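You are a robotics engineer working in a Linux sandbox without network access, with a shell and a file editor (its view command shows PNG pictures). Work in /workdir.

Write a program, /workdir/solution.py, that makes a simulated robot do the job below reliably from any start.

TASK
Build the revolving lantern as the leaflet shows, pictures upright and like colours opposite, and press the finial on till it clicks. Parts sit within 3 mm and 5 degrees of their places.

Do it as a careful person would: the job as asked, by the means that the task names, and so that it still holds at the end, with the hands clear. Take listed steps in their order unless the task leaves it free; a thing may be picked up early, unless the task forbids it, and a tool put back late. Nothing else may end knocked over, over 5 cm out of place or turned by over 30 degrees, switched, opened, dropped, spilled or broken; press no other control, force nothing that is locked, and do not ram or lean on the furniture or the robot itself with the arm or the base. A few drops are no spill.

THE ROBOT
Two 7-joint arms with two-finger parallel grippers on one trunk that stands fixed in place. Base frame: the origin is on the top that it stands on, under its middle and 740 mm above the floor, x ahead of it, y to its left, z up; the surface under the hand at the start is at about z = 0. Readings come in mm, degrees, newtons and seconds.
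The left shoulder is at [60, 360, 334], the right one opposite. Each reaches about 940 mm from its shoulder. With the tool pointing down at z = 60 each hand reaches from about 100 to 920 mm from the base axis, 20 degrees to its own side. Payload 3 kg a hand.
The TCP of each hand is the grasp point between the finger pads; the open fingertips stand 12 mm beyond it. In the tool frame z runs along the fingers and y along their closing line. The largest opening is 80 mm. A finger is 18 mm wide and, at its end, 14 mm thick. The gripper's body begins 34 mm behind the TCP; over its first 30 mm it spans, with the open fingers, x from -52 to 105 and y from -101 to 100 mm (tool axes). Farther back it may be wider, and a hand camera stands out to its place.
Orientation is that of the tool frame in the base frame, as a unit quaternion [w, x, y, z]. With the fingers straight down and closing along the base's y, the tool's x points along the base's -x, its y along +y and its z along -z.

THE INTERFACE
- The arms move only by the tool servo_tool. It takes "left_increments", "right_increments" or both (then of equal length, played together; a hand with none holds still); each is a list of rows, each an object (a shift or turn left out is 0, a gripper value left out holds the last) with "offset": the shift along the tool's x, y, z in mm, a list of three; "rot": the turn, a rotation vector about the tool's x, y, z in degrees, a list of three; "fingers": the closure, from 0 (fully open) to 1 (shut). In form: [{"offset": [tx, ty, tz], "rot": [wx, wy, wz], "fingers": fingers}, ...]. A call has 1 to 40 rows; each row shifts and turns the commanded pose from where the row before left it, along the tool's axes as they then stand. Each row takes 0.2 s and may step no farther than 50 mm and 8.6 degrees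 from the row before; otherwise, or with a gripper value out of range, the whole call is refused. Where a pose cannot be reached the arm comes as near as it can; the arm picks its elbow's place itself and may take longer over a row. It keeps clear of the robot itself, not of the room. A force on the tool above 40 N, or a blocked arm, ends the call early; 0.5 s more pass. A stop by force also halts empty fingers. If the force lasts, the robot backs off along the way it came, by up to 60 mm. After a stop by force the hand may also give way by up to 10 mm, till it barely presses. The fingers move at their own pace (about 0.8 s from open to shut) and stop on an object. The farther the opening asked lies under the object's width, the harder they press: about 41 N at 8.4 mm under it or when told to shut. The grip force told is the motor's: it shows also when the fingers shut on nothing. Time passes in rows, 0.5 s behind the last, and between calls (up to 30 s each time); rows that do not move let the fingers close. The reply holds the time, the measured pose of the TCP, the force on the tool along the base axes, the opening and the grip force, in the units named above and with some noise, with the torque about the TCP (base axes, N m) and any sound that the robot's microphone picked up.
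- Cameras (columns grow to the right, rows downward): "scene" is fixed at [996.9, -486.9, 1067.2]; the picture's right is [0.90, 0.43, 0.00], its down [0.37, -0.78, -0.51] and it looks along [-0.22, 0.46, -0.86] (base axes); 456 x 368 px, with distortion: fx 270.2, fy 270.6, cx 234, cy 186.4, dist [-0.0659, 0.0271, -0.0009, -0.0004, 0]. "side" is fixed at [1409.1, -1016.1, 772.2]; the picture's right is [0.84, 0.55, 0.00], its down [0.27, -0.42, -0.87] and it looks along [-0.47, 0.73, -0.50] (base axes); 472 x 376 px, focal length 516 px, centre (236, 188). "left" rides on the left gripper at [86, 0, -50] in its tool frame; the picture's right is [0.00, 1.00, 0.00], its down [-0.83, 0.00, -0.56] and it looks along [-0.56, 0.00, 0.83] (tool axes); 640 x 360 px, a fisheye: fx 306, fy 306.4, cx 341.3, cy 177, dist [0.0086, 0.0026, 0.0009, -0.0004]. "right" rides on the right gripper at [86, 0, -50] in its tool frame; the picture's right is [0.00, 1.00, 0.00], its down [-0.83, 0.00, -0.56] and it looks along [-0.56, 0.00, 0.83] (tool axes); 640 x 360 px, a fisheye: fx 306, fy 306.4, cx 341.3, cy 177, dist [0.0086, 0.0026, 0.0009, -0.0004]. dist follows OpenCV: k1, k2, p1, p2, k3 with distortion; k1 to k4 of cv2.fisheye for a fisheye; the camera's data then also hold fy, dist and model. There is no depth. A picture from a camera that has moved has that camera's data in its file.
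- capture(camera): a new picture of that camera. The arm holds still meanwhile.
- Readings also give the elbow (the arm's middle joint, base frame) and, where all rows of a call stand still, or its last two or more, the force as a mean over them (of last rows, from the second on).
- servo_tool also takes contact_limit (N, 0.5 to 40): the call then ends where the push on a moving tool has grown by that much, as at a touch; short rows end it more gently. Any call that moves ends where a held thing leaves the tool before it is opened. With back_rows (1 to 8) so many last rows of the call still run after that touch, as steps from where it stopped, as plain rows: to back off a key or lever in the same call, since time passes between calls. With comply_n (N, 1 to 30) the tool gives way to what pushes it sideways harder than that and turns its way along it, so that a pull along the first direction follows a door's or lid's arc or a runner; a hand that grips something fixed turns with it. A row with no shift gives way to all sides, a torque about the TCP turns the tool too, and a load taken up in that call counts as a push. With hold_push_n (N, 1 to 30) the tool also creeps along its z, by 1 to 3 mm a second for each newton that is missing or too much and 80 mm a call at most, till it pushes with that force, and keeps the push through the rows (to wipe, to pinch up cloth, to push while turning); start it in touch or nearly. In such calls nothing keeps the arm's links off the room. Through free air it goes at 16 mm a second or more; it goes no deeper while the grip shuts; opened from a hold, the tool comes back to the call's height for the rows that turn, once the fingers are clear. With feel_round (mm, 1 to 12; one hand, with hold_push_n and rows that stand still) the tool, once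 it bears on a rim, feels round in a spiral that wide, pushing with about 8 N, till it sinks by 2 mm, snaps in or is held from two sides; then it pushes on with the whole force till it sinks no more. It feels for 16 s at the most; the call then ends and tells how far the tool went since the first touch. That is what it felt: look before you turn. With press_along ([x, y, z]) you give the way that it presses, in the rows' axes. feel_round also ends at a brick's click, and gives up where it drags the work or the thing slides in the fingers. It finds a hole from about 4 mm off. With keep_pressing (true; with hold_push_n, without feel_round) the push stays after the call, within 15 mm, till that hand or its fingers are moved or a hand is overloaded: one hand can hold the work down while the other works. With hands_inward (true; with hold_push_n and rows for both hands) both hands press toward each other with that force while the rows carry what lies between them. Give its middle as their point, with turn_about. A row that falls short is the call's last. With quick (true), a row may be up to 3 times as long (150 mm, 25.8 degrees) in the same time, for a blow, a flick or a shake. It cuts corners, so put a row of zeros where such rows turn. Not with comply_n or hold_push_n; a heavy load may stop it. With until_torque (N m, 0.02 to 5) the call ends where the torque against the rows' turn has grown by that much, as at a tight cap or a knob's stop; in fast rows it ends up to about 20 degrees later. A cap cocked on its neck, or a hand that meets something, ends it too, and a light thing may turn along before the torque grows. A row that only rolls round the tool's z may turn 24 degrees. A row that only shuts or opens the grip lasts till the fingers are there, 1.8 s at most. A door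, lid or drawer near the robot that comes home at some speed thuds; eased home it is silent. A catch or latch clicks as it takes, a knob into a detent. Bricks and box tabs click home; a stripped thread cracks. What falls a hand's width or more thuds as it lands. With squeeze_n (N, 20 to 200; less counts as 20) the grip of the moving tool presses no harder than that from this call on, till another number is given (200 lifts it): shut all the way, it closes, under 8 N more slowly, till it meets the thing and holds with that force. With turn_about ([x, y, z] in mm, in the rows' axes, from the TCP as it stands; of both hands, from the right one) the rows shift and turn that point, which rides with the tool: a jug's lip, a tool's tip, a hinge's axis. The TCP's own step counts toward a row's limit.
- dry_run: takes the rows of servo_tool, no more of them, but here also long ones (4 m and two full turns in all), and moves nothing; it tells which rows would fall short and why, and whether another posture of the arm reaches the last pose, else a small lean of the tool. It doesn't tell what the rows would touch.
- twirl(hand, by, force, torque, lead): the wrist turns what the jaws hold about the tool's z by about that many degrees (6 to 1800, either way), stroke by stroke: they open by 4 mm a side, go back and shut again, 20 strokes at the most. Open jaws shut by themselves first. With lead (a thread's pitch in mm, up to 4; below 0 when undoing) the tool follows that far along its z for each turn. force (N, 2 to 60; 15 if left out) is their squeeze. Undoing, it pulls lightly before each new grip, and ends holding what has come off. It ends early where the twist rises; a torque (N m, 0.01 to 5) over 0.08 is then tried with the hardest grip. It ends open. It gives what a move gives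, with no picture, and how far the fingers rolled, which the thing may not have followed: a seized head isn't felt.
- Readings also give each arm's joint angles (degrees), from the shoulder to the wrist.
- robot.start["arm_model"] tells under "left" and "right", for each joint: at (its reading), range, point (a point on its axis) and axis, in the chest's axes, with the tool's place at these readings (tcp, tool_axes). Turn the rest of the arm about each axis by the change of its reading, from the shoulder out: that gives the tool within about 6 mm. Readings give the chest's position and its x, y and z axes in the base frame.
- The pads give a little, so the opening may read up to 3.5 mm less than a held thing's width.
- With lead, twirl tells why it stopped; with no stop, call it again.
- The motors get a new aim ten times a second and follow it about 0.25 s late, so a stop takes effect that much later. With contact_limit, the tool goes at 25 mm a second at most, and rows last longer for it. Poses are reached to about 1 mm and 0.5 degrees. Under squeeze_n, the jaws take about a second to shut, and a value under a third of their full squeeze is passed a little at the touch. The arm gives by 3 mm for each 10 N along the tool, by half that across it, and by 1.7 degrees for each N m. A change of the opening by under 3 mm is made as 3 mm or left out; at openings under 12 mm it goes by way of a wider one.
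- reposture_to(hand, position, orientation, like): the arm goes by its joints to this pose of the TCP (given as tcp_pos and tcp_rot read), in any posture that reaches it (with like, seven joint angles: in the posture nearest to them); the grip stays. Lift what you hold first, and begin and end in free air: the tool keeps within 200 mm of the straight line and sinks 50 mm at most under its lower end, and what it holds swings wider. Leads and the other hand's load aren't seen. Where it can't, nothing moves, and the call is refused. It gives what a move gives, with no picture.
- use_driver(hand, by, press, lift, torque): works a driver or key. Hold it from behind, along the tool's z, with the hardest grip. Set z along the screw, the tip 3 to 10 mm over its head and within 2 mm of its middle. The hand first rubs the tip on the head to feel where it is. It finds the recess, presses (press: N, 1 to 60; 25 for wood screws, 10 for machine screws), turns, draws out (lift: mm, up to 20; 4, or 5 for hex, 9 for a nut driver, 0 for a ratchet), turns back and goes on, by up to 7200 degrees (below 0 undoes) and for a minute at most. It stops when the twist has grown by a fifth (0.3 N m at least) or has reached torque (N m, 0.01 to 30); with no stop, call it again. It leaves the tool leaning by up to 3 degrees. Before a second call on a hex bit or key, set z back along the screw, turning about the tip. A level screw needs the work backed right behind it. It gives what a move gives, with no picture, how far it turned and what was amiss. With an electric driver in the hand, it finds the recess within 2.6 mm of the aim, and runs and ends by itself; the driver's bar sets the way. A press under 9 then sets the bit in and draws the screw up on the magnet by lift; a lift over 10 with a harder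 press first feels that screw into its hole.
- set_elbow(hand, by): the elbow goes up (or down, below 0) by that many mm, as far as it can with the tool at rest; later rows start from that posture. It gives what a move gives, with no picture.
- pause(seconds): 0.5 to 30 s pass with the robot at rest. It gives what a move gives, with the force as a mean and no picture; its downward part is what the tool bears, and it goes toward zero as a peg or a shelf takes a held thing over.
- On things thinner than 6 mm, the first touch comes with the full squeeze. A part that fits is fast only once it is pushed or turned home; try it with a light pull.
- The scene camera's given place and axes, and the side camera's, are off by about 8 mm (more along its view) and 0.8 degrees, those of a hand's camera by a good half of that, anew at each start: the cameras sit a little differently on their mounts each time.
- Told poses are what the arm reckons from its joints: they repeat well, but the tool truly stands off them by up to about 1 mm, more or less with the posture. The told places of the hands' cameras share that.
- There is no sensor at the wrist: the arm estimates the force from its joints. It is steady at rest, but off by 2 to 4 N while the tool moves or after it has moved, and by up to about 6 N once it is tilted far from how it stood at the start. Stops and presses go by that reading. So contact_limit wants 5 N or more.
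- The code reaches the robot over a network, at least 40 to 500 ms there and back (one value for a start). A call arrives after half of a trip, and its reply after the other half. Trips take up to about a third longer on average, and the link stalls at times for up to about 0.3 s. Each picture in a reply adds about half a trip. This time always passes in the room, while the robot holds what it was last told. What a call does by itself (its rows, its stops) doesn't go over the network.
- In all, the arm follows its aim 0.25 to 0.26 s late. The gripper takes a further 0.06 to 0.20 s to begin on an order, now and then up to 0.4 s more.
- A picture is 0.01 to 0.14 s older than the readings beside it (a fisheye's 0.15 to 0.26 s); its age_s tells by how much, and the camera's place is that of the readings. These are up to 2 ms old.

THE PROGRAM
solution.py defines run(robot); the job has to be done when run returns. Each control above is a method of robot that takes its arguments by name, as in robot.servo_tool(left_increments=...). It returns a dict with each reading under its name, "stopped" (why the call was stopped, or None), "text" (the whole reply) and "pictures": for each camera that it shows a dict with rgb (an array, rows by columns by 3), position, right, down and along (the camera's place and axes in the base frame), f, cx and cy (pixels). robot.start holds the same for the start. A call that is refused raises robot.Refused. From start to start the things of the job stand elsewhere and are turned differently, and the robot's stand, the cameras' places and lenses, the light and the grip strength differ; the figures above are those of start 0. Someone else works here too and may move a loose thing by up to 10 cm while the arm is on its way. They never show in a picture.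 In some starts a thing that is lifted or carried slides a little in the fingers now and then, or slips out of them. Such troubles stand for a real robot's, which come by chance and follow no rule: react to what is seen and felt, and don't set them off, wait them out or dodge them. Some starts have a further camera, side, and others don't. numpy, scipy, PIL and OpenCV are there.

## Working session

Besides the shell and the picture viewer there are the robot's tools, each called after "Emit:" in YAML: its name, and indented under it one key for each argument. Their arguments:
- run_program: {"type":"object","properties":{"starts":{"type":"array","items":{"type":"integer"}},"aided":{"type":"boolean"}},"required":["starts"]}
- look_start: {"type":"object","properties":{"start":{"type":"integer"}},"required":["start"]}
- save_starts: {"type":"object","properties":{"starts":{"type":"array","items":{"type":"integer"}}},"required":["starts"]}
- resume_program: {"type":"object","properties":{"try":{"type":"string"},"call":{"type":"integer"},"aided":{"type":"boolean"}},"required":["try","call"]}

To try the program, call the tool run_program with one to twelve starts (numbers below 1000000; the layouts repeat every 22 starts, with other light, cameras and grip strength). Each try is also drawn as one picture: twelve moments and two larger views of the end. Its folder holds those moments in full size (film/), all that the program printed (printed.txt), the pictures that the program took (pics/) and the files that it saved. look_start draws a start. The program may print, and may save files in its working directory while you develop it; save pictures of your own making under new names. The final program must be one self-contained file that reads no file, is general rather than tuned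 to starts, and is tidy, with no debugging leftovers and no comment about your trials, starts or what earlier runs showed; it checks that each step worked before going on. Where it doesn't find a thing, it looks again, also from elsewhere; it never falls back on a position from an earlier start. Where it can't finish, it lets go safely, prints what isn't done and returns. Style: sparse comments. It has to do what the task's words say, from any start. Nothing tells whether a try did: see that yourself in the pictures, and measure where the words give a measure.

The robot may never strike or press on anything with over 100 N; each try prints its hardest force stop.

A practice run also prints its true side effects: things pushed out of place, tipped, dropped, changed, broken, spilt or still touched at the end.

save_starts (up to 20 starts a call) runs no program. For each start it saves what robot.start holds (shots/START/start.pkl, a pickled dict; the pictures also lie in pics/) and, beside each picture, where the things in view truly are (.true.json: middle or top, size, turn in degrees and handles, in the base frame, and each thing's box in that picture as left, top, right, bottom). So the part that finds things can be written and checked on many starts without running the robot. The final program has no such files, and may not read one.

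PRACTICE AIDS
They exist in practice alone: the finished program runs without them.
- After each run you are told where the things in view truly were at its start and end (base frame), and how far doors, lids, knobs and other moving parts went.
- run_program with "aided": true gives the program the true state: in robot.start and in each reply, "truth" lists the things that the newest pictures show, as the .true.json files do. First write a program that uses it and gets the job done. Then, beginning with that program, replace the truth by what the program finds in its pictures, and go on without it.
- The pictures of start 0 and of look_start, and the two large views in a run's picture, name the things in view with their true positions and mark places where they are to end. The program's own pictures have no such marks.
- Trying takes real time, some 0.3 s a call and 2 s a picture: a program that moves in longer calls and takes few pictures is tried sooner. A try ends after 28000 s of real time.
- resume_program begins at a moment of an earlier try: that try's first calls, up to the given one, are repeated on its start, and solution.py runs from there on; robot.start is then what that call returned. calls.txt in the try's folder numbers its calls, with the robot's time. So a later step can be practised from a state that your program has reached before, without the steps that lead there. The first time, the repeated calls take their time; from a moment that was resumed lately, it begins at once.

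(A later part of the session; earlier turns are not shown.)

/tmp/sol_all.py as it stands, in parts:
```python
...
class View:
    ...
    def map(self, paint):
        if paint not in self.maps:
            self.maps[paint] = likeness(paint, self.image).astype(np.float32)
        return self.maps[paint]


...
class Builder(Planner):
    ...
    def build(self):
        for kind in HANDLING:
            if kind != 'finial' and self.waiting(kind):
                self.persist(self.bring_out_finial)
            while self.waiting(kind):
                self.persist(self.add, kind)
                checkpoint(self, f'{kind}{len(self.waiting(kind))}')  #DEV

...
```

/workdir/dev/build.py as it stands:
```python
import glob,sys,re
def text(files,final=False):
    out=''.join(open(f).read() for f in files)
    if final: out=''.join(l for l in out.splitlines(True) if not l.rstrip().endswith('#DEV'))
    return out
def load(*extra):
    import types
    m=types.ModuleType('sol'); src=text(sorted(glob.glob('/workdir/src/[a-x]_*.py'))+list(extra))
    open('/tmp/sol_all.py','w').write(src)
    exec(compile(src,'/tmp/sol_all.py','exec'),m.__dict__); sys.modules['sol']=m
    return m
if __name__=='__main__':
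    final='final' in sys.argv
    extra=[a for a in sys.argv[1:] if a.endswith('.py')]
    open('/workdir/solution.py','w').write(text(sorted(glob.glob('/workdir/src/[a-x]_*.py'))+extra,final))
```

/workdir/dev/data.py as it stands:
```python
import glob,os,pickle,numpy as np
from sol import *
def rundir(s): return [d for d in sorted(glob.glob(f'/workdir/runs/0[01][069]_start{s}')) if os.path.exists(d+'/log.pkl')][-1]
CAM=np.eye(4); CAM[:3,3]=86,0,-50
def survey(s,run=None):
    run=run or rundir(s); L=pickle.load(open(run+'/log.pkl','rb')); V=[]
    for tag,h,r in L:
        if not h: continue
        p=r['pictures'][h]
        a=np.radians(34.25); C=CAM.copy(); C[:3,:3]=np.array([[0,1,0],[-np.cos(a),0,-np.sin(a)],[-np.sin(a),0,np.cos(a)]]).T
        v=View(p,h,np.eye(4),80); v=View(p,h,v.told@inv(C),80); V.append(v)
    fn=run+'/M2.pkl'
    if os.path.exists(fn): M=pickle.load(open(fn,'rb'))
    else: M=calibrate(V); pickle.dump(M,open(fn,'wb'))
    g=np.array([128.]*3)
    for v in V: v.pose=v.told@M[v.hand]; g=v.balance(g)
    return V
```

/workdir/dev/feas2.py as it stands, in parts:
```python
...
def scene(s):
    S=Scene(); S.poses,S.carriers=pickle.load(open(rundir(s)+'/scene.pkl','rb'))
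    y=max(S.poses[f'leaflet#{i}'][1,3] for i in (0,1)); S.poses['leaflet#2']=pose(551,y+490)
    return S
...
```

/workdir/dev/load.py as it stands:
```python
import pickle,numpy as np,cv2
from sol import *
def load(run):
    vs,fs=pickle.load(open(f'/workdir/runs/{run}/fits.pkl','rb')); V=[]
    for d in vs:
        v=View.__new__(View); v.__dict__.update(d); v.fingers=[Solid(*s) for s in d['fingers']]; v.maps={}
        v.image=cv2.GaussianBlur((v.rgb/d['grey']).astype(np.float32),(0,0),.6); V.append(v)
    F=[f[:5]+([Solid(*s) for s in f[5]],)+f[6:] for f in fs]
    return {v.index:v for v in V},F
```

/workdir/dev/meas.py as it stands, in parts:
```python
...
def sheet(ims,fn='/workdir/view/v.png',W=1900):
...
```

```bash
cd /workdir; for s in 1 2 3 4 5 13; do echo "## $s"; awk '/JOB spindle/{f=1} /JOB drum/{f=0} /TROUBLE/{if(f){print; exit}} f&&/servo|SHORT|PUSHED|CHECK|slid/{print substr($0,1,140)}' runs/019_start$s/log.txt | tail -9 | cut -c1-135; done
```

```text
## 1
  [84 131.9] servo r  p[733.7 144.1 140.7] F[ 0.6  0.  -1.6] M[-0.13  0.16 -0.09] g4.9  
  [90 139.8] servo r  p[766.4  -9.7 119.1] F[-0.5  0.9 -0.4] M[-0.2   0.07  0.2 ] g4.9  
  [94 142.8] servo r  p[765.9  -8.8 113.1] F[-0.6  0.7 -0.1] M[-0.03  0.04  0.25] g4.9  
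  [95 145.0] servo r {'contact_limit': 6} p[766.1  -8.9  99.1] F[0.8 0.  0.6] M[-0.14  0.39  0.14] g4.9 stopped in row 7 (right hand): 
   SHORT spindle 1.1575827143898465 [0.48 0.08]
  [99 148.0] servo r  p[765.7  -8.3  99. ] F[ 0.9 -0.3 -0.5] M[-0.07  0.34  0.16] g26.0  
  [100 149.3] servo r  p[765.3  -8.5 143.9] F[ 0.3  0.  -1.1] M[-0.21  0.04  0.04] g26.0  
   CHECK 0.16 [0.03 1.57 0.01] 0.18033187367573408
TROUBLE the spindle does not show in its place
## 2
  [86 140.4] servo r {'contact_limit': 6} p[686.7 -77.   93.2] F[0.3 0.8 0.2] M[ 0.11 -0.07  0.04] g5.0  
NOTE slid [-1.1  3.2  6.5]
   SHORT spindle 2.626005728761541 [-2.84  5.94]
  [90 144.0] servo r {'contact_limit': 12} p[687.7 -76.4  92.7] F[-0.2 -0.4  0.8] M[ 0.27 -0.06  0.01] g5.0 stopped in row 6 (right han
   PUSHED spindle 1.9105622691664195 [-2.84  5.59]
  [94 147.2] servo r  p[686.9 -76.7  92.8] F[ 0.1  0.  -1.1] M[ 0.32 -0.08 -0.01] g26.0  
  [95 148.6] servo r  p[686.9 -76.8 137.3] F[ 0.4  0.8 -0.9] M[0.14 0.01 0.03] g26.0  
   CHECK 0.03 [ 0.14 -1.36  0.02] 0.15626520726913226
TROUBLE the spindle does not show in its place
## 3
  [82 133.8] servo l  p[733.2  89.2 102.9] F[ 0.2  0.7 -0.3] M[-0.13 -0.09  0.04] g5.1  
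  [83 135.1] servo l  p[733.3  89.4 138. ] F[-1.9  0.3 -1. ] M[-0.02 -0.23  0.06] g5.1  
  [89 143.5] servo l  p[646.5 -53.2 117.1] F[-0.7  0.7 -0.4] M[-0.08 -0.17  0.04] g5.1  
  [93 146.7] servo l  p[646.  -54.4 111.3] F[-1.   0.8  0.1] M[-0.06 -0.08  0.16] g5.1  
  [94 148.9] servo l {'contact_limit': 6} p[646.6 -54.4  97. ] F[-1.6  1.2  1.8] M[-0.19 -0.09  0.05] g5.1 stopped in row 7 (left hand)
   SHORT spindle 0.8116254996539141 [-0.31  0.31]
  [98 152.2] servo l  p[646.1 -53.8  97. ] F[-1.4  1.3  0.8] M[-0.12 -0.28  0.02] g26.2  
  [99 153.6] servo l  p[645.7 -54.5 142.5] F[-0.5  0.8  0.1] M[-0.03 -0.08  0.1 ] g26.2  
   CHECK 0.75 [0.38 0.02 0.38] 0.24427330919468054
## 4
  [79 134.8] servo r  p[731.8  84.5 104.8] F[0.5 0.7 1.6] M[-0.55  0.09  0.  ] g5.2  
  [80 136.0] servo r  p[731.4  84.6 139.4] F[0.3 0.8 0.6] M[-0.5   0.2  -0.07] g5.2  
  [88 147.0] servo r  p[573.2  -6.4 117.5] F[0.  0.7 0.9] M[-0.31  0.09 -0.29] g5.2  
  [92 150.4] servo r  p[572.4  -6.8 110.9] F[0.3 0.5 1.7] M[-0.47  0.33 -0.09] g5.2  
  [93 152.7] servo r {'contact_limit': 6} p[572.9  -7.2  97.6] F[-0.5  0.7  2. ] M[-0.65  0.1  -0.05] g5.2 stopped in row 7 (right hand
   SHORT spindle 0.9331516594951665 [ 0.11 -0.36]
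  [97 156.1] servo r  p[572.8  -7.1  97.5] F[-0.7  0.9  1.2] M[-0.65  0.09 -0.05] g26.2  
  [98 157.6] servo r  p[572.3  -7.3 142.1] F[-0.3  1.   1.2] M[-0.46  0.22 -0.24] g26.2  
   CHECK 0.76 [-0.53 -0.03  0.19] 0.19649985792289826
## 5
  [105 203.2] servo r  p[735.9  82.3 105.4] F[-0.2 -1.  -1. ] M[ 0.24  0.12 -0.21] g4.8  
  [106 204.6] servo r  p[735.7  82.5 139.9] F[ 1.1 -0.1 -0.2] M[-0.05  0.14 -0.12] g4.8  
  [114 220.4] servo r  p[715.8 -62.4 118.2] F[0.5 0.8 1.2] M[-0.08 -0.04  0.14] g4.8  
  [118 224.5] servo r  p[715.2 -62.  112.8] F[1.5 0.5 1.1] M[-0.15  0.04  0.15] g4.8  
  [119 226.8] servo r {'contact_limit': 6} p[715.9 -62.2  98. ] F[ 1.2 -0.8  0.9] M[0.12 0.07 0.07] g4.8 stopped in row 7 (right hand):
   SHORT spindle 0.3828907093171239 [0.33 0.47]
  [123 231.1] servo r  p[715.2 -62.4  97.9] F[1.4 0.  0.1] M[0.15 0.1  0.06] g25.7  
  [124 232.7] servo r  p[715.7 -62.2 143.2] F[ 0.9 -0.1 -0.7] M[-0.13  0.16  0.02] g25.7  
   CHECK 0.71 [0.5  0.33 0.31] 0.11360026135516678
## 13
  [85 168.6] servo r  p[720.1  44.9 106. ] F[ 0.7  2.4 -2. ] M[ 0.01  0.14 -0.01] g5.1  
  [86 170.1] servo r  p[720.   44.8 140. ] F[ 0.3  1.9 -2.4] M[0.09 0.06 0.  ] g5.1  
  [92 180.6] servo r  p[ 605.5 -113.5  119.3] F[0.5 2.3 0.5] M[-0.16 -0.02  0.07] g5.1  
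  [96 185.3] servo r  p[ 606.4 -114.4  112.5] F[-0.1  2.6  0.6] M[-0.12 -0.09  0.13] g5.1  
  [97 187.5] servo r {'contact_limit': 6} p[ 606.7 -114.3   98.6] F[0.8 1.3 1.6] M[-0.19 -0.04  0.17] g5.1 stopped in row 7 (right hand
   SHORT spindle 0.10149755905453617 [ 0.14 -0.34]
  [101 191.7] servo r  p[ 606.1 -114.4   98.4] F[1.1 1.7 0.8] M[-0.15 -0.03  0.15] g25.8  
  [102 193.3] servo r  p[ 605.8 -114.4  143.7] F[-0.1  1.1 -1.7] M[0.13 0.07 0.04] g25.8  
   CHECK 0.69 [-0.24 -0.35  0.18] 0.047466546361133365
```

```bash
cd /workdir; sed -n 76,176p runs/019_start2/log.txt | grep -v "fit .* spindle\|fit .* lantern" | cut -c1-150; cd dev; python fv.py 019_start2 x0.8 v16 v17 v18 v19 v20 v21 v22 v23 v24 v25 v26
```

```text
  [66 114.8] repos r  p[728.   48.2 140.7] F[ 0.3 -1.8 -1. ] M[ 0.51 -0.02 -0.06] g26.0  
  [67 115.8] pause r  p[728.   48.1 140.7] F[ 0.1 -1.6 -0.8] M[ 0.47 -0.03 -0.07] g26.0  
  view 16 right
  fit 2 post stand v[16] share 0.99 d[ 1.31  0.33 -0.    0.   -0.   -0.07] at [717.02 129.15  -0.  ] yaw 97.4 lean 0.0
  fit 3 post stand v[16] share 0.99 d[ 1.25  0.47 -0.    0.   -0.    5.92] at [717.02 129.13  -0.  ] yaw 97.4 lean 0.0
  fit 4 post stand v[16] share 0.99 d[ 1.33  0.19 -0.    0.   -0.   -6.07] at [717.02 129.15  -0.  ] yaw 97.4 lean 0.0
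  [69 117.4] servo r  p[727.2  49.9 109.3] F[ 0.9 -0.1 -0.1] M[ 0.35 -0.1   0.05] g26.0  
  [70 119.2] servo r {'contact_limit': 8} p[727.7  50.   80.8] F[ 0.1  0.2 -0.8] M[ 0.3  -0.13 -0.03] g26.0  
  [71 120.3] servo r  p[727.7  50.   80.6] F[ 0.2  0.1 -0.9] M[ 0.32 -0.11 -0.03] g5.0  
  [72 121.9] servo r  p[727.5  49.9 105.3] F[ 0.9  1.3 -1. ] M[ 0.16  0.13 -0.02] g5.0  
  [73 123.1] servo r  p[727.4  50.4 140.7] F[-0.2 -0.1 -1.7] M[ 0.38 -0.13  0.07] g5.0  
  [74 124.6] repos r  p[687.6 -78.4 140.8] F[ 0.6  1.1 -1.3] M[0.21 0.04 0.15] g5.0  
NOTE witness 0.78 [-253.72    0.     92.35]
  [75 129.5] repos l  p[599.9  93.7 315. ] F[-0.6  0.9  0. ] M[-0.21 -0.02 -0.11] g80.0  
  [76 131.4] repos l  p[532.6 -78.7 226.2] F[-1.1  0.6  0.7] M[-0.15 -0.04  0.  ] g80.0  
  [77 132.3] repos l  p[532.8 -78.5 172.7] F[ 0.  -0.9  1.1] M[-0.02 -0.06  0.03] g80.0  
  [78 133.4] pause l  p[532.8 -78.2 172.8] F[ 0.1 -0.7  0.9] M[-0.03 -0.08  0.02] g80.0  
  view 17 right
  view 18 left
  fit 18 light v[17, 18] share 0.81 d[ 0.43  0.05  0.13 -0.    0.   -0.  ] at [686.79 -77.15  18.29] yaw 5.7 lean 0.0
  [81 135.4] servo r  p[687.5 -76.7 118.1] F[ 1.3  0.5 -0.9] M[0.22 0.1  0.17] g5.0  
  [82 136.4] pause r  p[687.5 -76.7 118.5] F[ 1.3  0.5 -0.9] M[0.22 0.09 0.17] g5.0  
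  view 19 right
  view 20 left
  [85 138.4] servo r  p[687.6 -77.1 112.6] F[-0.1 -0.3 -0.1] M[ 0.28 -0.14  0.11] g5.0  
  [86 140.4] servo r {'contact_limit': 6} p[686.7 -77.   93.2] F[0.3 0.8 0.2] M[ 0.11 -0.07  0.04] g5.0  
  [87 141.5] pause r  p[686.7 -77.   93.2] F[ 0.1  0.8 -0.2] M[ 0.11 -0.07  0.03] g5.0  
  view 21 right
  view 22 left
NOTE slid [-1.1  3.2  6.5]
   SHORT spindle 2.626005728761541 [-2.84  5.94]
  [90 144.0] servo r {'contact_limit': 12} p[687.7 -76.4  92.7] F[-0.2 -0.4  0.8] M[ 0.27 -0.06  0.01] g5.0 stopped in row 6 (right hand): the force o
  [91 145.1] pause r  p[686.9 -76.7  92.8] F[-0.2 -0.1 -0.7] M[ 0.34 -0.08 -0.02] g5.0  
  view 23 right
  view 24 left
   PUSHED spindle 1.9105622691664195 [-2.84  5.59]
  [94 147.2] servo r  p[686.9 -76.7  92.8] F[ 0.1  0.  -1.1] M[ 0.32 -0.08 -0.01] g26.0  
  [95 148.6] servo r  p[686.9 -76.8 137.3] F[ 0.4  0.8 -0.9] M[0.14 0.01 0.03] g26.0  
  [96 149.7] pause r  p[686.8 -76.6 137.1] F[ 0.5  0.7 -0.7] M[0.14 0.01 0.03] g26.0  
  view 25 right
  view 26 left
   CHECK 0.03 [ 0.14 -1.36  0.02] 0.15626520726913226
TROUBLE the spindle does not show in its place
  [99 151.2] servo r  p[686.8 -76.6 137.1] F[ 0.4  0.7 -0.8] M[0.14 0.   0.02] g38.0  
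```

View /workdir/view/v.png

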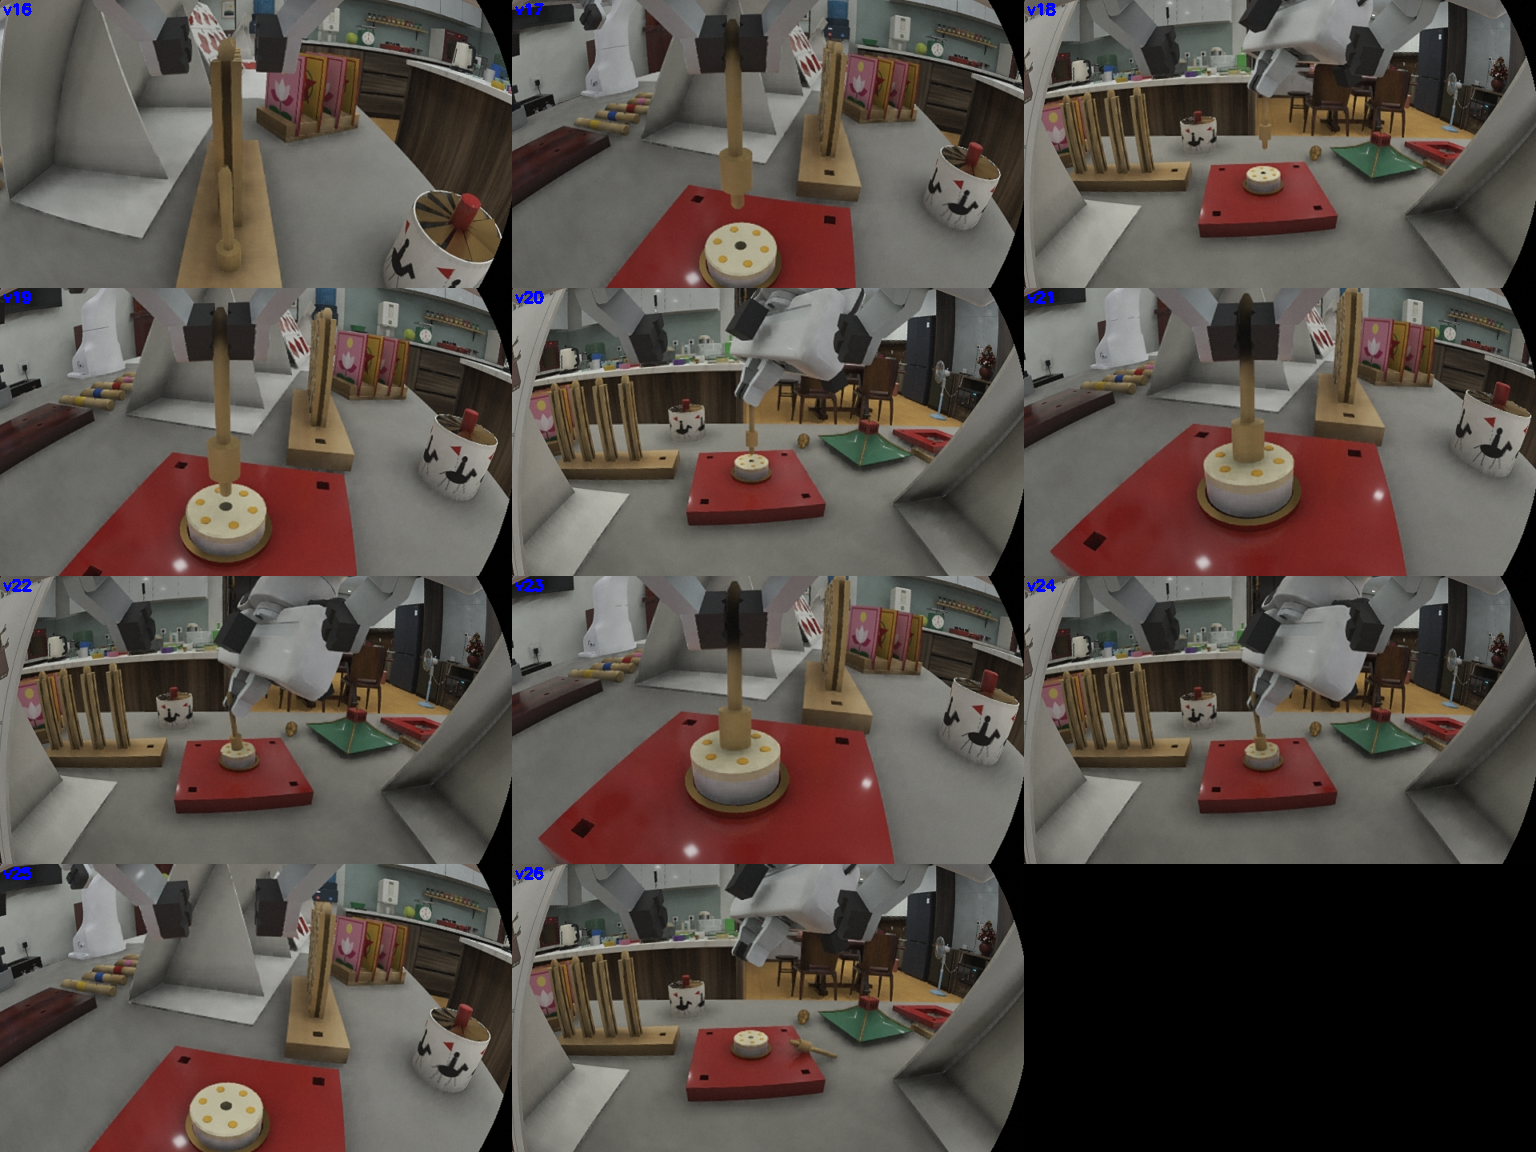

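```bash
cd /workdir; sed -n 76,150p runs/019_start2/log.txt | grep "fit .* spindle\|fit .* lantern\|servo" | cut -c1-135
```

```text
  fit 5 spindle v[16] share 0.00 d[0. 0. 0. 0. 0. 0.] at [727.32  49.81   6.  ] yaw 97.4 lean 0.0
  [69 117.4] servo r  p[727.2  49.9 109.3] F[ 0.9 -0.1 -0.1] M[ 0.35 -0.1   0.05] g26.0  
  [70 119.2] servo r {'contact_limit': 8} p[727.7  50.   80.8] F[ 0.1  0.2 -0.8] M[ 0.3  -0.13 -0.03] g26.0  
  [71 120.3] servo r  p[727.7  50.   80.6] F[ 0.2  0.1 -0.9] M[ 0.32 -0.11 -0.03] g5.0  
  [72 121.9] servo r  p[727.5  49.9 105.3] F[ 0.9  1.3 -1. ] M[ 0.16  0.13 -0.02] g5.0  
  [73 123.1] servo r  p[727.4  50.4 140.7] F[-0.2 -0.1 -1.7] M[ 0.38 -0.13  0.07] g5.0  
  fit 6 lantern v[17] share 0.93 d[-0.93  0.91  0.16  0.01 -0.15 -0.09] at [686.29 -76.97   0.16] yaw 5.7 lean 0.1
  fit 7 lantern v[17] share 0.94 d[-0.93  0.91  0.16  0.01 -0.15 -0.08] at [686.3  -76.97   0.16] yaw 5.7 lean 0.1
  fit 8 lantern v[18] share 0.92 d[ 1.64 -2.48  0.2  -0.    0.06  0.  ] at [688.17 -79.27   0.36] yaw 5.7 lean 0.1
  fit 9 spindle v[17, 18] share 0.67 d[-0.7   0.89 -0.9  -0.05 -0.22  0.03] at [686.58 -78.62  67.23] yaw 110.7 lean 0.3
  fit 10 spindle v[17, 18] share 0.21 d[ 0.46  1.03  0.72 -0.06 -4.04  0.04] at [684.31 -73.17  49.45] yaw 110.6 lean 3.9
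  fit 11 spindle v[17, 18] share 0.25 d[-0.06  0.82 -2.17 -0.07  2.4   0.04] at [688.42 -83.38  56.11] yaw 110.7 lean 2.6
  fit 12 spindle v[17, 18] share 0.32 d[-0.14  0.9  -1.59 -0.06 -1.14  0.04] at [686.36 -78.13  59.56] yaw 110.6 lean 1.0
  fit 13 spindle v[17, 18] share 0.68 d[-2.09  0.88 -4.75 -0.06 -0.77  0.03] at [686.57 -78.57  67.26] yaw 110.7 lean 0.6
  fit 14 spindle v[17, 18] share 0.67 d[-0.72  0.87 -1.34 -0.05 -0.31  0.03] at [686.64 -78.68  67.62] yaw 110.7 lean 0.3
  fit 15 spindle v[17, 18] share 0.68 d[ 1.36  0.86  1.98 -0.04 -0.46  0.02] at [686.65 -78.67  67.71] yaw 110.7 lean 0.4
  fit 16 spindle v[17, 18] share 0.40 d[ 1.26  0.88  1.48 -0.05 -0.69  0.03] at [686.6  -78.61  72.2 ] yaw 110.7 lean 0.6
  fit 17 spindle v[17, 18] share 0.35 d[ 2.3   0.85  2.92 -0.05 -0.89  0.03] at [686.63 -78.6   74.43] yaw 110.7 lean 0.7
  [81 135.4] servo r  p[687.5 -76.7 118.1] F[ 1.3  0.5 -0.9] M[0.22 0.1  0.17] g5.0  
  fit 19 lantern v[19] share 0.95 d[ 0.02  0.03  0.08  0.01 -0.05  0.03] at [686.31 -76.93   0.25] yaw 5.7 lean 0.0
  fit 20 lantern v[19] share 0.95 d[ 0.04 -0.03  0.16 -0.   -0.15  0.03] at [686.33 -77.     0.32] yaw 5.8 lean 0.1
  fit 21 lantern v[20] share 0.92 d[ 1.51 -2.6   0.1  -0.01  0.03  0.  ] at [688.08 -79.36   0.34] yaw 5.8 lean 0.0
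  fit 22 spindle v[19, 20] share 0.80 d[-0.   -0.21 -0.42  0.05  0.13 -0.03] at [686.8  -77.21  45.4 ] yaw 110.7 lean 0.2
  fit 23 spindle v[19, 20] share 0.34 d[-1.   -0.12 -2.02  0.04  0.27 -0.02] at [686.78 -77.42  31.29] yaw 110.7 lean 0.3
  fit 24 spindle v[19, 20] share 0.43 d[-0.91 -0.15 -2.19  0.06  0.08 -0.03] at [686.79 -77.26  35.38] yaw 110.7 lean 0.2
  fit 25 spindle v[19, 20] share 0.47 d[ 0.09 -0.17  0.19  0.05  0.46 -0.03] at [686.87 -77.46  36.83] yaw 110.7 lean 0.4
  fit 26 spindle v[19, 20] share 0.79 d[-1.93 -0.21 -3.9   0.05  0.06 -0.03] at [686.81 -77.2   45.37] yaw 110.7 lean 0.2
  fit 27 spindle v[19, 20] share 0.79 d[ 0.02 -0.22 -0.54  0.05  0.09 -0.03] at [686.82 -77.23  45.49] yaw 110.7 lean 0.2
  fit 28 spindle v[19, 20] share 0.79 d[ 1.97 -0.23  2.89  0.05  0.14 -0.03] at [686.83 -77.25  45.55] yaw 110.7 lean 0.2
  fit 29 spindle v[19, 20] share 0.45 d[ 0.78 -0.22  1.13  0.03  0.26 -0.02] at [686.79 -77.25  51.67] yaw 110.7 lean 0.3
  fit 30 spindle v[19, 20] share 0.34 d[ 1.15 -0.25  1.38  0.04  0.05 -0.02] at [686.8  -77.18  55.26] yaw 110.7 lean 0.3
  [85 138.4] servo r  p[687.6 -77.1 112.6] F[-0.1 -0.3 -0.1] M[ 0.28 -0.14  0.11] g5.0  
  [86 140.4] servo r {'contact_limit': 6} p[686.7 -77.   93.2] F[0.3 0.8 0.2] M[ 0.11 -0.07  0.04] g5.0  
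  fit 31 lantern v[21] share 0.92 d[ 0.13 -0.15 -0.17  0.   -0.06  0.03] at [686.46 -77.07   0.07] yaw 5.8 lean 0.1
  fit 32 lantern v[21] share 0.92 d[ 0.12 -0.17 -0.17 -0.   -0.17 -0.  ] at [686.46 -77.09   0.08] yaw 5.7 lean 0.2
  fit 33 lantern v[22] share 0.93 d[ 1.49 -2.44  0.25 -0.01  0.03 -0.  ] at [688.19 -79.35   0.32] yaw 5.8 lean 0.0
  fit 34 spindle v[21, 22] share 0.45 d[-0.66 -0.34  0.06  0.02 -0.47 -0.01] at [686.35 -76.38  20.37] yaw 110.7 lean 0.2
  fit 35 spindle v[21, 22] share 0.43 d[-3.23 -0.1   1.87 -0.   -4.46  0.  ] at [682.72 -67.64   4.31] yaw 110.7 lean 4.2
  fit 36 spindle v[21, 22] share 0.41 d[-3.1  -0.13  1.8   0.   -4.25  0.  ] at [683.03 -68.34   8.27] yaw 110.7 lean 4.0
  fit 37 spindle v[21, 22] share 0.35 d[-3.16 -0.12  2.72 -0.01 -2.91  0.01] at [683.61 -69.92  11.39] yaw 110.7 lean 2.7
  fit 38 spindle v[21, 22] share 0.48 d[-1.57 -0.26  0.5  -0.   -1.47  0.  ] at [685.39 -74.18  16.46] yaw 110.7 lean 1.2
  fit 39 spindle v[21, 22] share 0.49 d[-1.72 -0.2   0.55  0.   -2.26 -0.  ] at [684.97 -73.22  20.52] yaw 110.7 lean 2.0
  fit 40 spindle v[21, 22] share 0.57 d[-4.78 -0.14  1.52 -0.02  0.5   0.01] at [685.01 -73.58  25.17] yaw 110.7 lean 0.7
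  fit 41 spindle v[21, 22] share 0.66 d[-4.75 -0.13  4.55 -0.01  2.63  0.  ] at [685.34 -74.41  26.6 ] yaw 110.6 lean 2.9
  fit 42 spindle v[21, 22] share 0.63 d[ 0.58 -0.19  5.69 -0.   -1.53  0.  ] at [685.21 -73.86  26.88] yaw 110.7 lean 1.3
  [90 144.0] servo r {'contact_limit': 12} p[687.7 -76.4  92.7] F[-0.2 -0.4  0.8] M[ 0.27 -0.06  0.01] g5.0 stopped in row 6 (right han
  fit 43 lantern v[23] share 0.94 d[ 0.02  0.23  0.02 -0.   -0.05  0.02] at [686.46 -76.84   0.09] yaw 5.8 lean 0.1
  fit 44 lantern v[23] share 0.94 d[-0.02  0.3   0.01 -0.01 -0.16  0.  ] at [686.41 -76.77   0.08] yaw 5.8 lean 0.2
  fit 45 lantern v[24] share 0.93 d[ 1.5  -2.29  0.19 -0.    0.04 -0.01] at [688.18 -78.97   0.28] yaw 5.8 lean 0.0
```

```bash
cd /workdir/dev; cat > t13.py <<'E'
import build,sys
build.load()
from load import *
from meas import sheet
V,F=load(sys.argv[1]); ims=[]
for a in sys.argv[2:]:
    i,x0,y0,x1,y1,s=map(int,a.split(','))
    im=V[i].rgb[::-1,::-1,::-1][y0:y1,x0:x1]
    im=cv2.resize(np.ascontiguousarray(im),None,fx=s,fy=s,interpolation=cv2.INTER_CUBIC); im=np.clip(im*1.4,0,255).astype('uint8'); cv2.putText(im,str(i),(3,14),0,.5,(255,0,0),2); ims.append(im)
sheet(ims,W=1600)
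E
python t13.py 019_start2 19,220,0,350,320,3 21,220,0,350,320,3 20,245,110,320,250,6 22,235,110,310,250,6 2>&1 | tail -1
```

```text
(no output)
```

View /workdir/view/v.png

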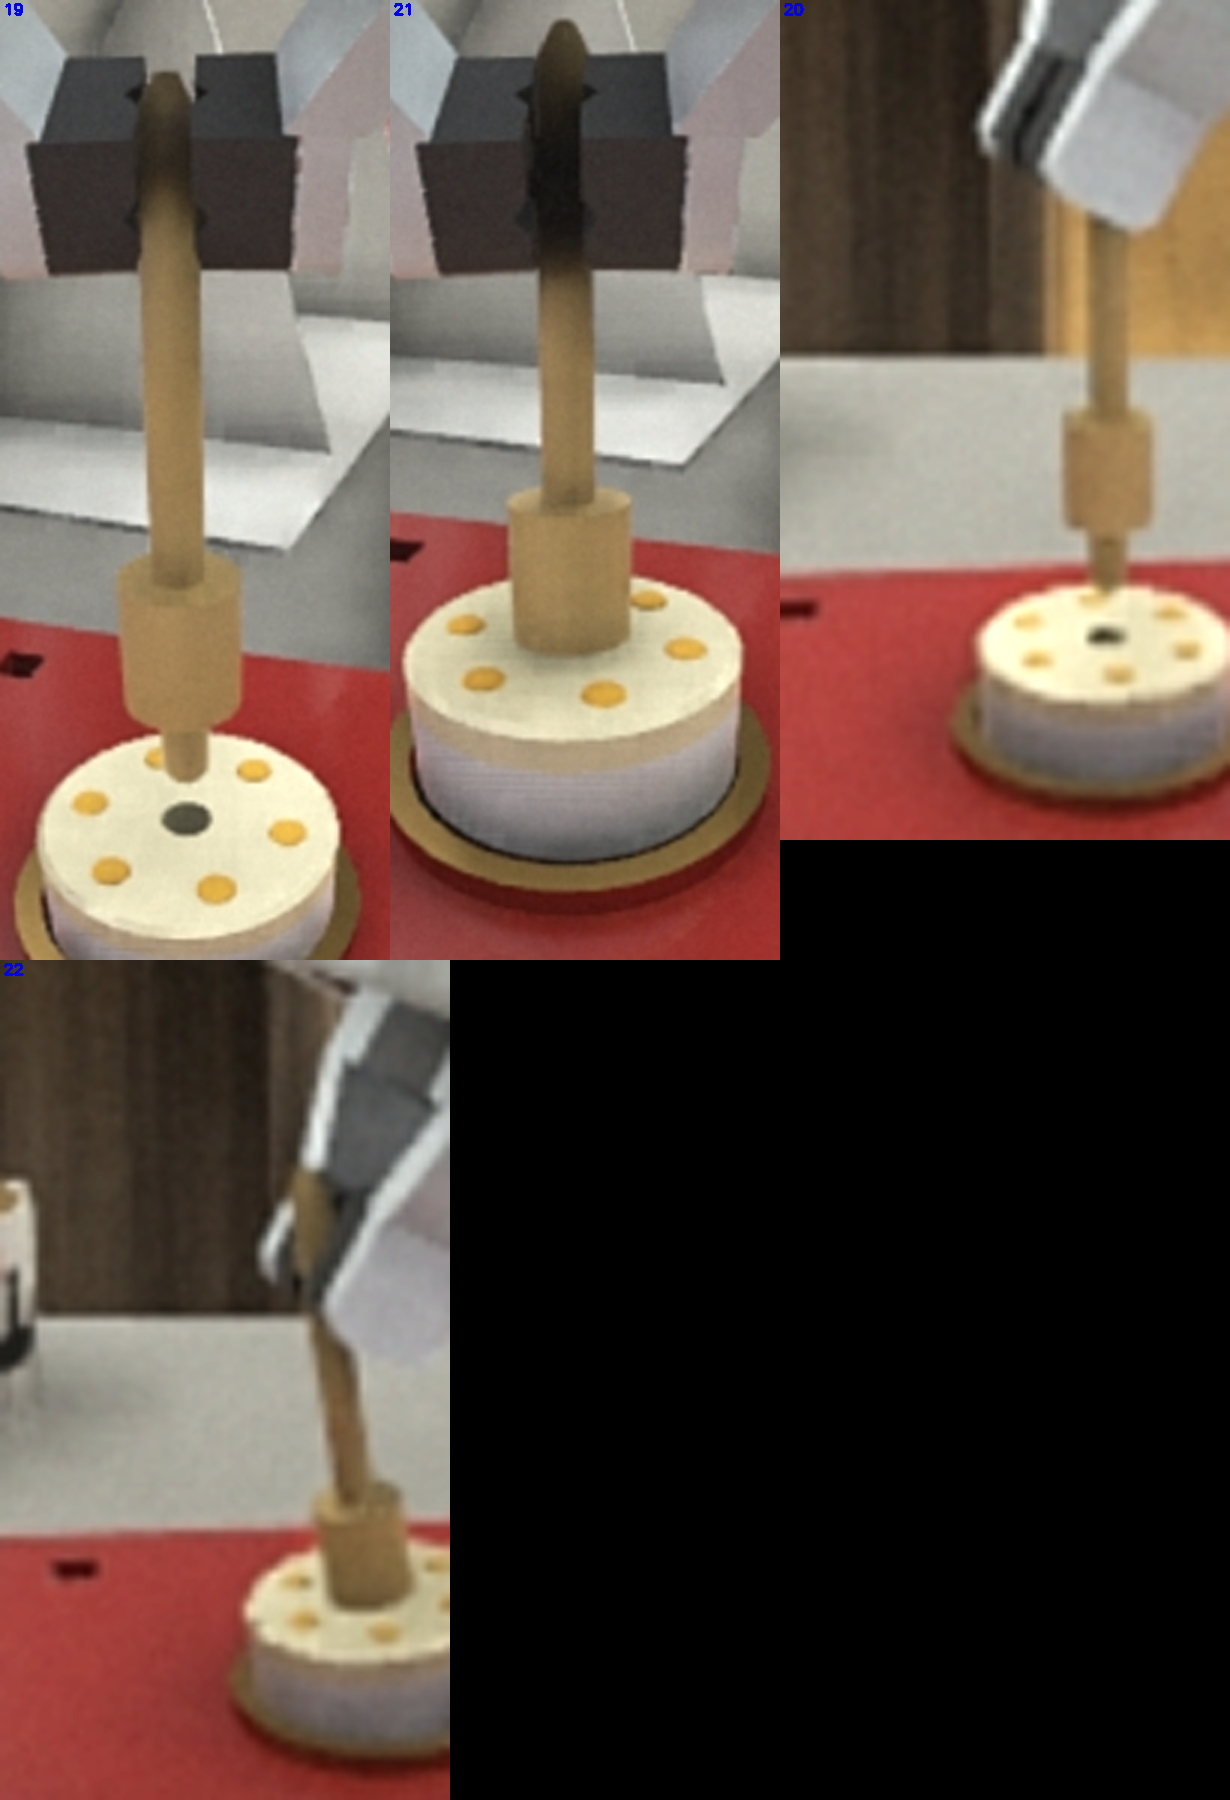

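```bash
cd /workdir; for s in 3 4 5 13; do echo "## $s"; awk '/JOB finial/{f=1; print} f&&/contact_limit|SHORT|PUSHED|CHECK|slid|TROUBLE|pause/{print substr($0,1,250)}' runs/019_start$s/log.txt | sed -e 's/stopped in row/ROW/' -e 's/(.... hand): the force.*as  *//' -e 's/(..... hand): the force.*as  *//'| tail -9 | cut -c1-175; done; grep -h "snap" runs/019_start3/text.txt | cut -c1-900 | head -2; python - <<'E'
import json,glob
for s in (0,3,7,14):
    for f in glob.glob(f'/workdir/shots/{s}/pics/*scene.true.json'):
        d=json.load(open(f)); 
        d=d if isinstance(d,list) else d.get('things',d)
        print(s,[(t['name'],t.get('middle',t.get('top'))) for t in d if 'frame' in t['name'] or 'block' in t['name']])
E
```

```text
## 3
  [527 771.0] pause l  p[649.5 -48.4 215.7] F[-1.2 -0.3 -1.1] M[-0.3   0.22  0.02] g19.7  
  [531 776.1] servo l {'contact_limit': 6} p[650.3 -48.6 200.2] F[-1.8 -1.1 -0.1] M[-0.51  0.19  0.05] g19.7 ROW 6 w 
  [532 777.4] pause l  p[650.3 -48.5 200.2] F[-1.9 -1.   0. ] M[-0.52  0.19  0.05] g19.7  
   SHORT finial 1.240688392914052 [ 0.6  -0.01]
  [535 781.0] servo l {'contact_limit': 30} p[650.4 -48.6 199.3] F[-2.6  0.8 15.2] M[-0.62  0.15 -0.11] g19.7  EXTRA {'heard': 'snap'}
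  [536 782.4] pause l  p[650.4 -48.7 199.3] F[-2.5  0.8 15.1] M[-0.62  0.16 -0.11] g19.7  
   PUSHED finial 0.2995605249722644 [ 0.28 -0.05]
  [541 789.0] pause l  p[649.3 -48.6 235.6] F[-0.4  0.8 -1.9] M[-0.6   0.17 -0.18] g41.6  
   CHECK 0.5 [ 0.22  0.39 -0.03] 0.032283030513506006
## 4
  [533 852.1] pause r  p[574.4  -7.1 215. ] F[-0.1 -1.4  0.1] M[-0.46 -0.19  0.12] g19.7  
  [537 857.5] servo r {'contact_limit': 6} p[577.2  -9.  199.4] F[-0.5 -1.3  2.5] M[-0.42 -0.26  0.02] g19.7 ROW 6 
  [538 858.9] pause r  p[577.3  -9.  199.4] F[-0.4 -1.1  2.2] M[-0.39 -0.29  0.  ] g19.7  
   SHORT finial 1.690816508003337 [0.11 0.08]
  [541 862.7] servo r {'contact_limit': 30} p[577.7  -8.5 199.1] F[-2.9 -1.9 21.6] M[-0.51 -0.45  0.06] g19.8  
  [542 864.0] pause r  p[577.7  -8.3 199.2] F[-3.  -1.5 23.8] M[-0.57 -0.34  0.08] g19.8  
   PUSHED finial 1.049180605109484 [ 0.68 -0.29]
  [547 871.1] pause r  p[576.9  -8.6 234.1] F[ 0.2 -1.2  0. ] M[-0.33 -0.2   0.02] g41.7  
   CHECK 0.65 [-1.94  0.41  2.56] 0.21954770799134524
## 5
  [507 899.4] pause r  p[717.  -68.4 215.3] F[ 1.4  0.2 -0.2] M[-0.01 -0.08  0.18] g19.4  
  [511 905.3] servo r {'contact_limit': 6} p[717.3 -67.7 199.8] F[ 1.  -0.4  2.2] M[-0.09 -0.14  0.1 ] g19.4 ROW 6 
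  [512 906.9] pause r  p[717.2 -67.8 199.8] F[ 1.1 -0.3  1.8] M[-0.09 -0.14  0.11] g19.4  
   SHORT finial 1.2541610769839053 [0.46 0.71]
  [515 911.4] servo r {'contact_limit': 30} p[718.1 -67.8 199.4] F[-0.6 -1.7 17.8] M[-0.07 -0.07  0.2 ] g19.4  
  [516 912.9] pause r  p[718.1 -67.8 199.4] F[-0.3 -1.5 17.6] M[-0.07 -0.07  0.22] g19.4  
   PUSHED finial 0.887160190875619 [1.35 0.61]
  [521 920.4] pause r  p[716.5 -66.8 235.2] F[1.6 0.3 0.5] M[-0.16 -0.11  0.05] g42.5  
   CHECK 0.68 [-1.17 -0.81  0.62] 0.1669895386983595
## 13
  [513 922.1] pause r  p[ 612.3 -117.5  214.9] F[ 3.2  0.1 -2.5] M[0.38 0.47 0.24] g20.1  
  [517 928.1] servo r {'contact_limit': 6} p[ 612.1 -118.   200.1] F[ 2.6  0.5 -0.7] M[0.32 0.43 0.27] g20.1 ROW 6 
  [518 929.6] pause r  p[ 612.1 -117.9  200.1] F[ 2.7  0.7 -0.9] M[0.32 0.43 0.28] g20.1  
   SHORT finial 1.9349860987212537 [-0.17 -0.12]
  [521 934.3] servo r {'contact_limit': 30} p[ 612.7 -117.5  199.9] F[ 0.9 -0.2 21.6] M[0.38 0.59 0.27] g20.1  
  [522 935.8] pause r  p[ 612.8 -117.6  199.9] F[ 1.3 -0.2 21.6] M[0.37 0.59 0.28] g20.1  
   PUSHED finial 1.7572404042266214 [0.32 0.09]
  [527 943.9] pause r  p[ 611.  -117.2  234.8] F[ 4.3  1.2 -4. ] M[0.3 0.5 0.3] g42.2  
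   CHECK 0.59 [-1.74 -0.15  0.62] 0.047689171891111555
heard: snap
0 [('top frame', None)]
3 [('top frame', None)]
7 [('top frame', None)]
14 [('top frame', None)]
```

```bash
cd /workdir; python - <<'E'
import json,glob
f=glob.glob('/workdir/shots/3/pics/*scene.true.json')[0]
d=json.load(open(f)); d=d if isinstance(d,list) else d.get('things',d)
for t in d[:30]: print({k:v for k,v in t.items() if k!='box'})
for s in range(22):
    for f in glob.glob(f'/workdir/shots/{s}/pics/*scene.true.json'):
        d=json.load(open(f)); d=d if isinstance(d,list) else d.get('things',d)
        print(s,[list(t.values())[1][2] for t in d if 'frame' in t['name']],end='; ')
E
cat dev/mock.py | head -120; cat dev/mk.sh
```

```text
{'name': 'lantern base', 'centre': [647.0, -55.0, 11.0], 'size': [140.0, 140.0, 22.0], 'yaw': -116.0, 'tilt': 0, 'foot_top_z': [0.0, 22.0]}
{'name': 'lantern light', 'centre': [641.0, 100.0, 9.0], 'size': [40.0, 40.0, 18.0], 'yaw': -115.0, 'tilt': 0, 'foot_top_z': [0.0, 18.0]}
{'name': 'spindle', 'centre': [733.0, 87.0, 47.0], 'size': [14.0, 14.0, 81.0], 'yaw': 94.0, 'tilt': 0, 'foot_top_z': [6.0, 87.0]}
{'name': 'paper drum', 'centre': [861.0, 329.0, 36.0], 'size': [68.0, 68.0, 72.0], 'yaw': 173.0, 'tilt': 0, 'foot_top_z': [0.0, 72.0]}
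{'name': 'grooved post', 'centre': [730.0, 127.0, 73.0], 'size': [16.0, 16.0, 132.0], 'yaw': 94.0, 'tilt': 0, 'foot_top_z': [7.0, 139.0]}
{'name': 'grooved post', 'centre': [727.0, 167.0, 73.0], 'size': [16.0, 16.0, 132.0], 'yaw': 94.0, 'tilt': 0, 'foot_top_z': [7.0, 139.0]}
{'name': 'grooved post', 'centre': [725.0, 207.0, 73.0], 'size': [16.0, 16.0, 132.0], 'yaw': 94.0, 'tilt': 0, 'foot_top_z': [7.0, 139.0]}
{'name': 'grooved post', 'centre': [722.0, 247.0, 73.0], 'size': [16.0, 16.0, 132.0], 'yaw': 94.0, 'tilt': 0, 'foot_top_z': [7.0, 139.0]}
{'name': 'yellow lantern panel', 'centre': [886.0, 430.0, 63.0], 'size': [96.0, 4.0, 109.0], 'yaw': 89.0, 'tilt': 2, 'foot_top_z': [8.0, 117.0]}
{'name': 'pink lantern panel', 'centre': [852.0, 430.0, 63.0], 'size': [96.0, 4.0, 109.0], 'yaw': 89.0, 'tilt': 2, 'foot_top_z': [8.0, 117.0]}
{'name': 'yellow lantern panel', 'centre': [814.0, 431.0, 63.0], 'size': [96.0, 4.0, 109.0], 'yaw': 89.0, 'tilt': 2, 'foot_top_z': [8.0, 117.0]}
{'name': 'pink lantern panel', 'centre': [776.0, 431.0, 63.0], 'size': [96.0, 4.0, 109.0], 'yaw': 89.0, 'tilt': 2, 'foot_top_z': [8.0, 117.0]}
{'name': 'top frame', 'centre': [752.0, -344.0, 18.0], 'size': [140.0, 140.0, 12.0], 'yaw': -176.0, 'tilt': 0, 'foot_top_z': [12.0, 24.0]}
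{'name': 'lantern roof', 'centre': [842.0, -158.0, 31.0], 'size': [126.0, 126.0, 62.0], 'yaw': -12.0, 'tilt': 0, 'foot_top_z': [0.0, 62.0]}
{'name': 'finial', 'centre': [834.0, 57.0, 9.0], 'size': [21.0, 21.0, 30.0], 'yaw': -19.0, 'tilt': 109, 'foot_top_z': [-6.0, 24.0]}
{'name': 'lantern leaflet', 'centre': [546.0, -381.0, 133.0], 'size': [420.0, 193.0, 265.0], 'yaw': 87.0, 'tilt': 0, 'foot_top_z': [0.0, 265.0]}
0 [16.0]; 1 [14.0]; 2 [14.0]; 3 [18.0]; 4 [17.0]; 5 [18.0]; 6 [14.0]; 7 [18.0]; 8 [14.0]; 9 [15.0]; 10 [14.0]; 11 [13.0]; 12 [18.0]; 13 [14.0]; 14 [14.0]; 15 [14.0]; 16 [14.0]; 17 [15.0]; 18 [18.0]; 19 [14.0]; 20 [14.0]; 21 [15.0]; # kinematic dry run of the whole plan, no pictures
import build,sys
build.load('/workdir/dev/hooks.py')
from data import *
import sol,time
from feas2 import scene
LOG=[]
sol.log=lambda *a: LOG.append(' '.join(map(str,a)))
sol.checkpoint=lambda *a: None
def clutter(s):
    fn=rundir(s)+'/clutter.pkl'
    if not os.path.exists(fn): pickle.dump([tuple(c) for c in Maps(survey(s),scene(s).solids(),(500,920),(-560,560)).clutter()],open(fn,'wb'))
    return [Solid(*c) for c in pickle.load(open(fn,'rb'))]
class Rob:
    class Refused(Exception): pass
class Mock(Builder):
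    def __init__(self,s):
        r=Rob(); r.start=pickle.load(open(f'/workdir/shots/{s%22}/start.pkl','rb')); super().__init__(r); self.scene=scene(s%22)
        if s>=22:
            g=np.random.default_rng(s)
            for _ in range(200):
                n=LOOSE[g.integers(8)]; d=np.r_[g.uniform(-70,70,2),0]; T=moved(self.scene.poses[n],d)
                b=cover(solids_of(n,T))
                if 480<b[:,0].min() and b[:,0].max()<925 and clearances(self.scene.solids([n]+self.scene.riders(n)),b).min()>12: self.scene.move(n,T); LOG.append(f'MOVED {n} {d}'); break
        self.q={h:self.posture(h,*PARKING) for h in HANDS}; self.g=dict.fromkeys(HANDS,80.); self.homes=dict(self.scene.poses)
        P=sorted(self.parts('panel'),key=lambda n:self.scene.poses[n][0,3]); self.yellow={P[1],P[3]}; self.n=0; self.clutter=clutter(s%22); self.room=(99,)
    def tool(self,h): return self.arms[h].frames(self.q[h])[0,7]
    def joints(self,h): return self.q[h]
    def gap(self,h): return self.g[h]
    def call(self,control,**k):
        self.n+=1
        if control=='reposture_to': self.q[k['hand']]=self.arms[k['hand']].from_readings(k['like'])
    def glide(self,h,T,*a,**k):
        self.n+=1; q=self.arms[h].follow(self.q[h][None],T[None],6)[0]
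        if np.isnan(q[0]): LOG.append(f'SHORTFALL {h} {T[:3,3]}'); raise Failed('falls short')
        self.q[h]=q; c=clearances(self.scene.solids(),self.arms[h].balls(q)).min(); self.room=min(self.room,(round(float(c)),LOG[-1][:18]))
    def fingers(self,h,g,**k): self.g[h]=g or HANDLING[kind_of(self.target)].width
    def grasp(self,g): self.target=g.name; super().grasp(g)
    def locate(self,*a): pass
    def seek(self,*a): pass
    def check(self,*a): pass
    def find_finial(self,*a): pass
    def sight(self,h,*a,**k): return self.loads[h[0]].in_hand
if __name__=='__main__':
  for s in map(int,sys.argv[1:]):
    LOG.clear(); b=Mock(s); t=time.time(); end='ok'
    try: b.build(); b.withdraw()
    except Failed as e: end=f'FAILED {e}'
    open(f'/tmp/mock{s}.txt','w').write('\n'.join(LOG))
    out=[]
    for l in LOG:
        w=l.split()
        if w[0]=='JOB': out.append(f'{w[1][:2]}{w[2][0]}{w[6]}:{w[4].lstrip("0")}')
        elif w[0] in('DRAG','STROKE','TROUBLE','SHORTFALL','MOVED'): out.append('<'+' '.join(w if w[0]!='STROKE' else [w[0],w[2][:4]]+w[-4:])[:60]+'>')
        elif w[0]=='RAKE': out.append(f'<RAKE {w[1]} {float(w[2]):.2f}>')
        elif w[:2]==['NOTE','witness']: out.append('w'+w[2].lstrip('0'))
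        elif w[0]=='carry': out.append('<carry>')
    print(s,end,b.room,f'{time.time()-t:.0f}s',' '.join(out),flush=True)
#!/bin/bash
export OMP_NUM_THREADS=1 OPENBLAS_NUM_THREADS=1; cd /workdir/dev; a=(); b=(); i=0
for s in "$@"; do if (( i++ % 2 )); then b+=($s); else a+=($s); fi; done
python mock.py ${a[@]} > /tmp/a.txt 2>&1 & sleep 2; python mock.py ${b[@]} > /tmp/b.txt 2>&1; wait; cat /tmp/a.txt /tmp/b.txt | sort -n -s
```

```bash
cd /workdir; python - <<'E'
import json,glob
for s in range(22):
    for f in glob.glob(f'/workdir/shots/{s}/pics/*scene.true.json'):
        d=json.load(open(f)); d=d if isinstance(d,list) else d.get('things',d)
        print(s,[(t['tilt'],t['foot_top_z']) for t in d if 'frame' in t['name']],end='; ')
E
grep -h -A8 "JOB frame" runs/019_start13/log.txt | cut -c1-150 | grep -n view; grep -h -A8 "JOB frame" runs/019_start3/log.txt | cut -c1-150 | grep view; grep -h "JOB frame" runs/019_start*/log.txt
```

```text
0 [(6, [0.0, 32.0])]; 1 [(6, [0.0, 28.0])]; 2 [(6, [0.0, 28.0])]; 3 [(0, [12.0, 24.0])]; 4 [(9, [0.0, 34.0])]; 5 [(0, [12.0, 24.0])]; 6 [(6, [0.0, 28.0])]; 7 [(0, [12.0, 24.0])]; 8 [(6, [0.0, 28.0])]; 9 [(5, [0.0, 30.0])]; 10 [(6, [0.0, 28.0])]; 11 [(6, [0.0, 26.0])]; 12 [(0, [12.0, 24.0])]; 13 [(5, [0.0, 29.0])]; 14 [(6, [0.0, 28.0])]; 15 [(6, [0.0, 28.0])]; 16 [(6, [0.0, 28.0])]; 17 [(7, [0.0, 31.0])]; 18 [(0, [12.0, 24.0])]; 19 [(6, [0.0, 28.0])]; 20 [(6, [0.0, 28.0])]; 21 [(5, [0.0, 30.0])]; 8:  view 115 right
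  view 115 right
JOB frame right 0 0.94 tilt 0
JOB frame right 0 0.94 tilt 0
JOB frame right 0 0.93 tilt 0
JOB frame right 0 0.94 tilt 0
JOB frame right 0 0.77 tilt 30
JOB frame right 0 0.88 tilt 0
```

```bash
cd /workdir/dev; python - <<'E'
import build,sys,re
build.load()
from load import *
from meas import sheet
ims=[]
for r in ('019_start13','019_start3'):
    V,F=load(r)
    for i in (115,116,117): ims.append(np.ascontiguousarray(cv2.resize(V[i].rgb[::-1,::-1,::-1],None,fx=.82,fy=.82)))
sheet(ims,W=1600)
E
```

```text
(no output)
```

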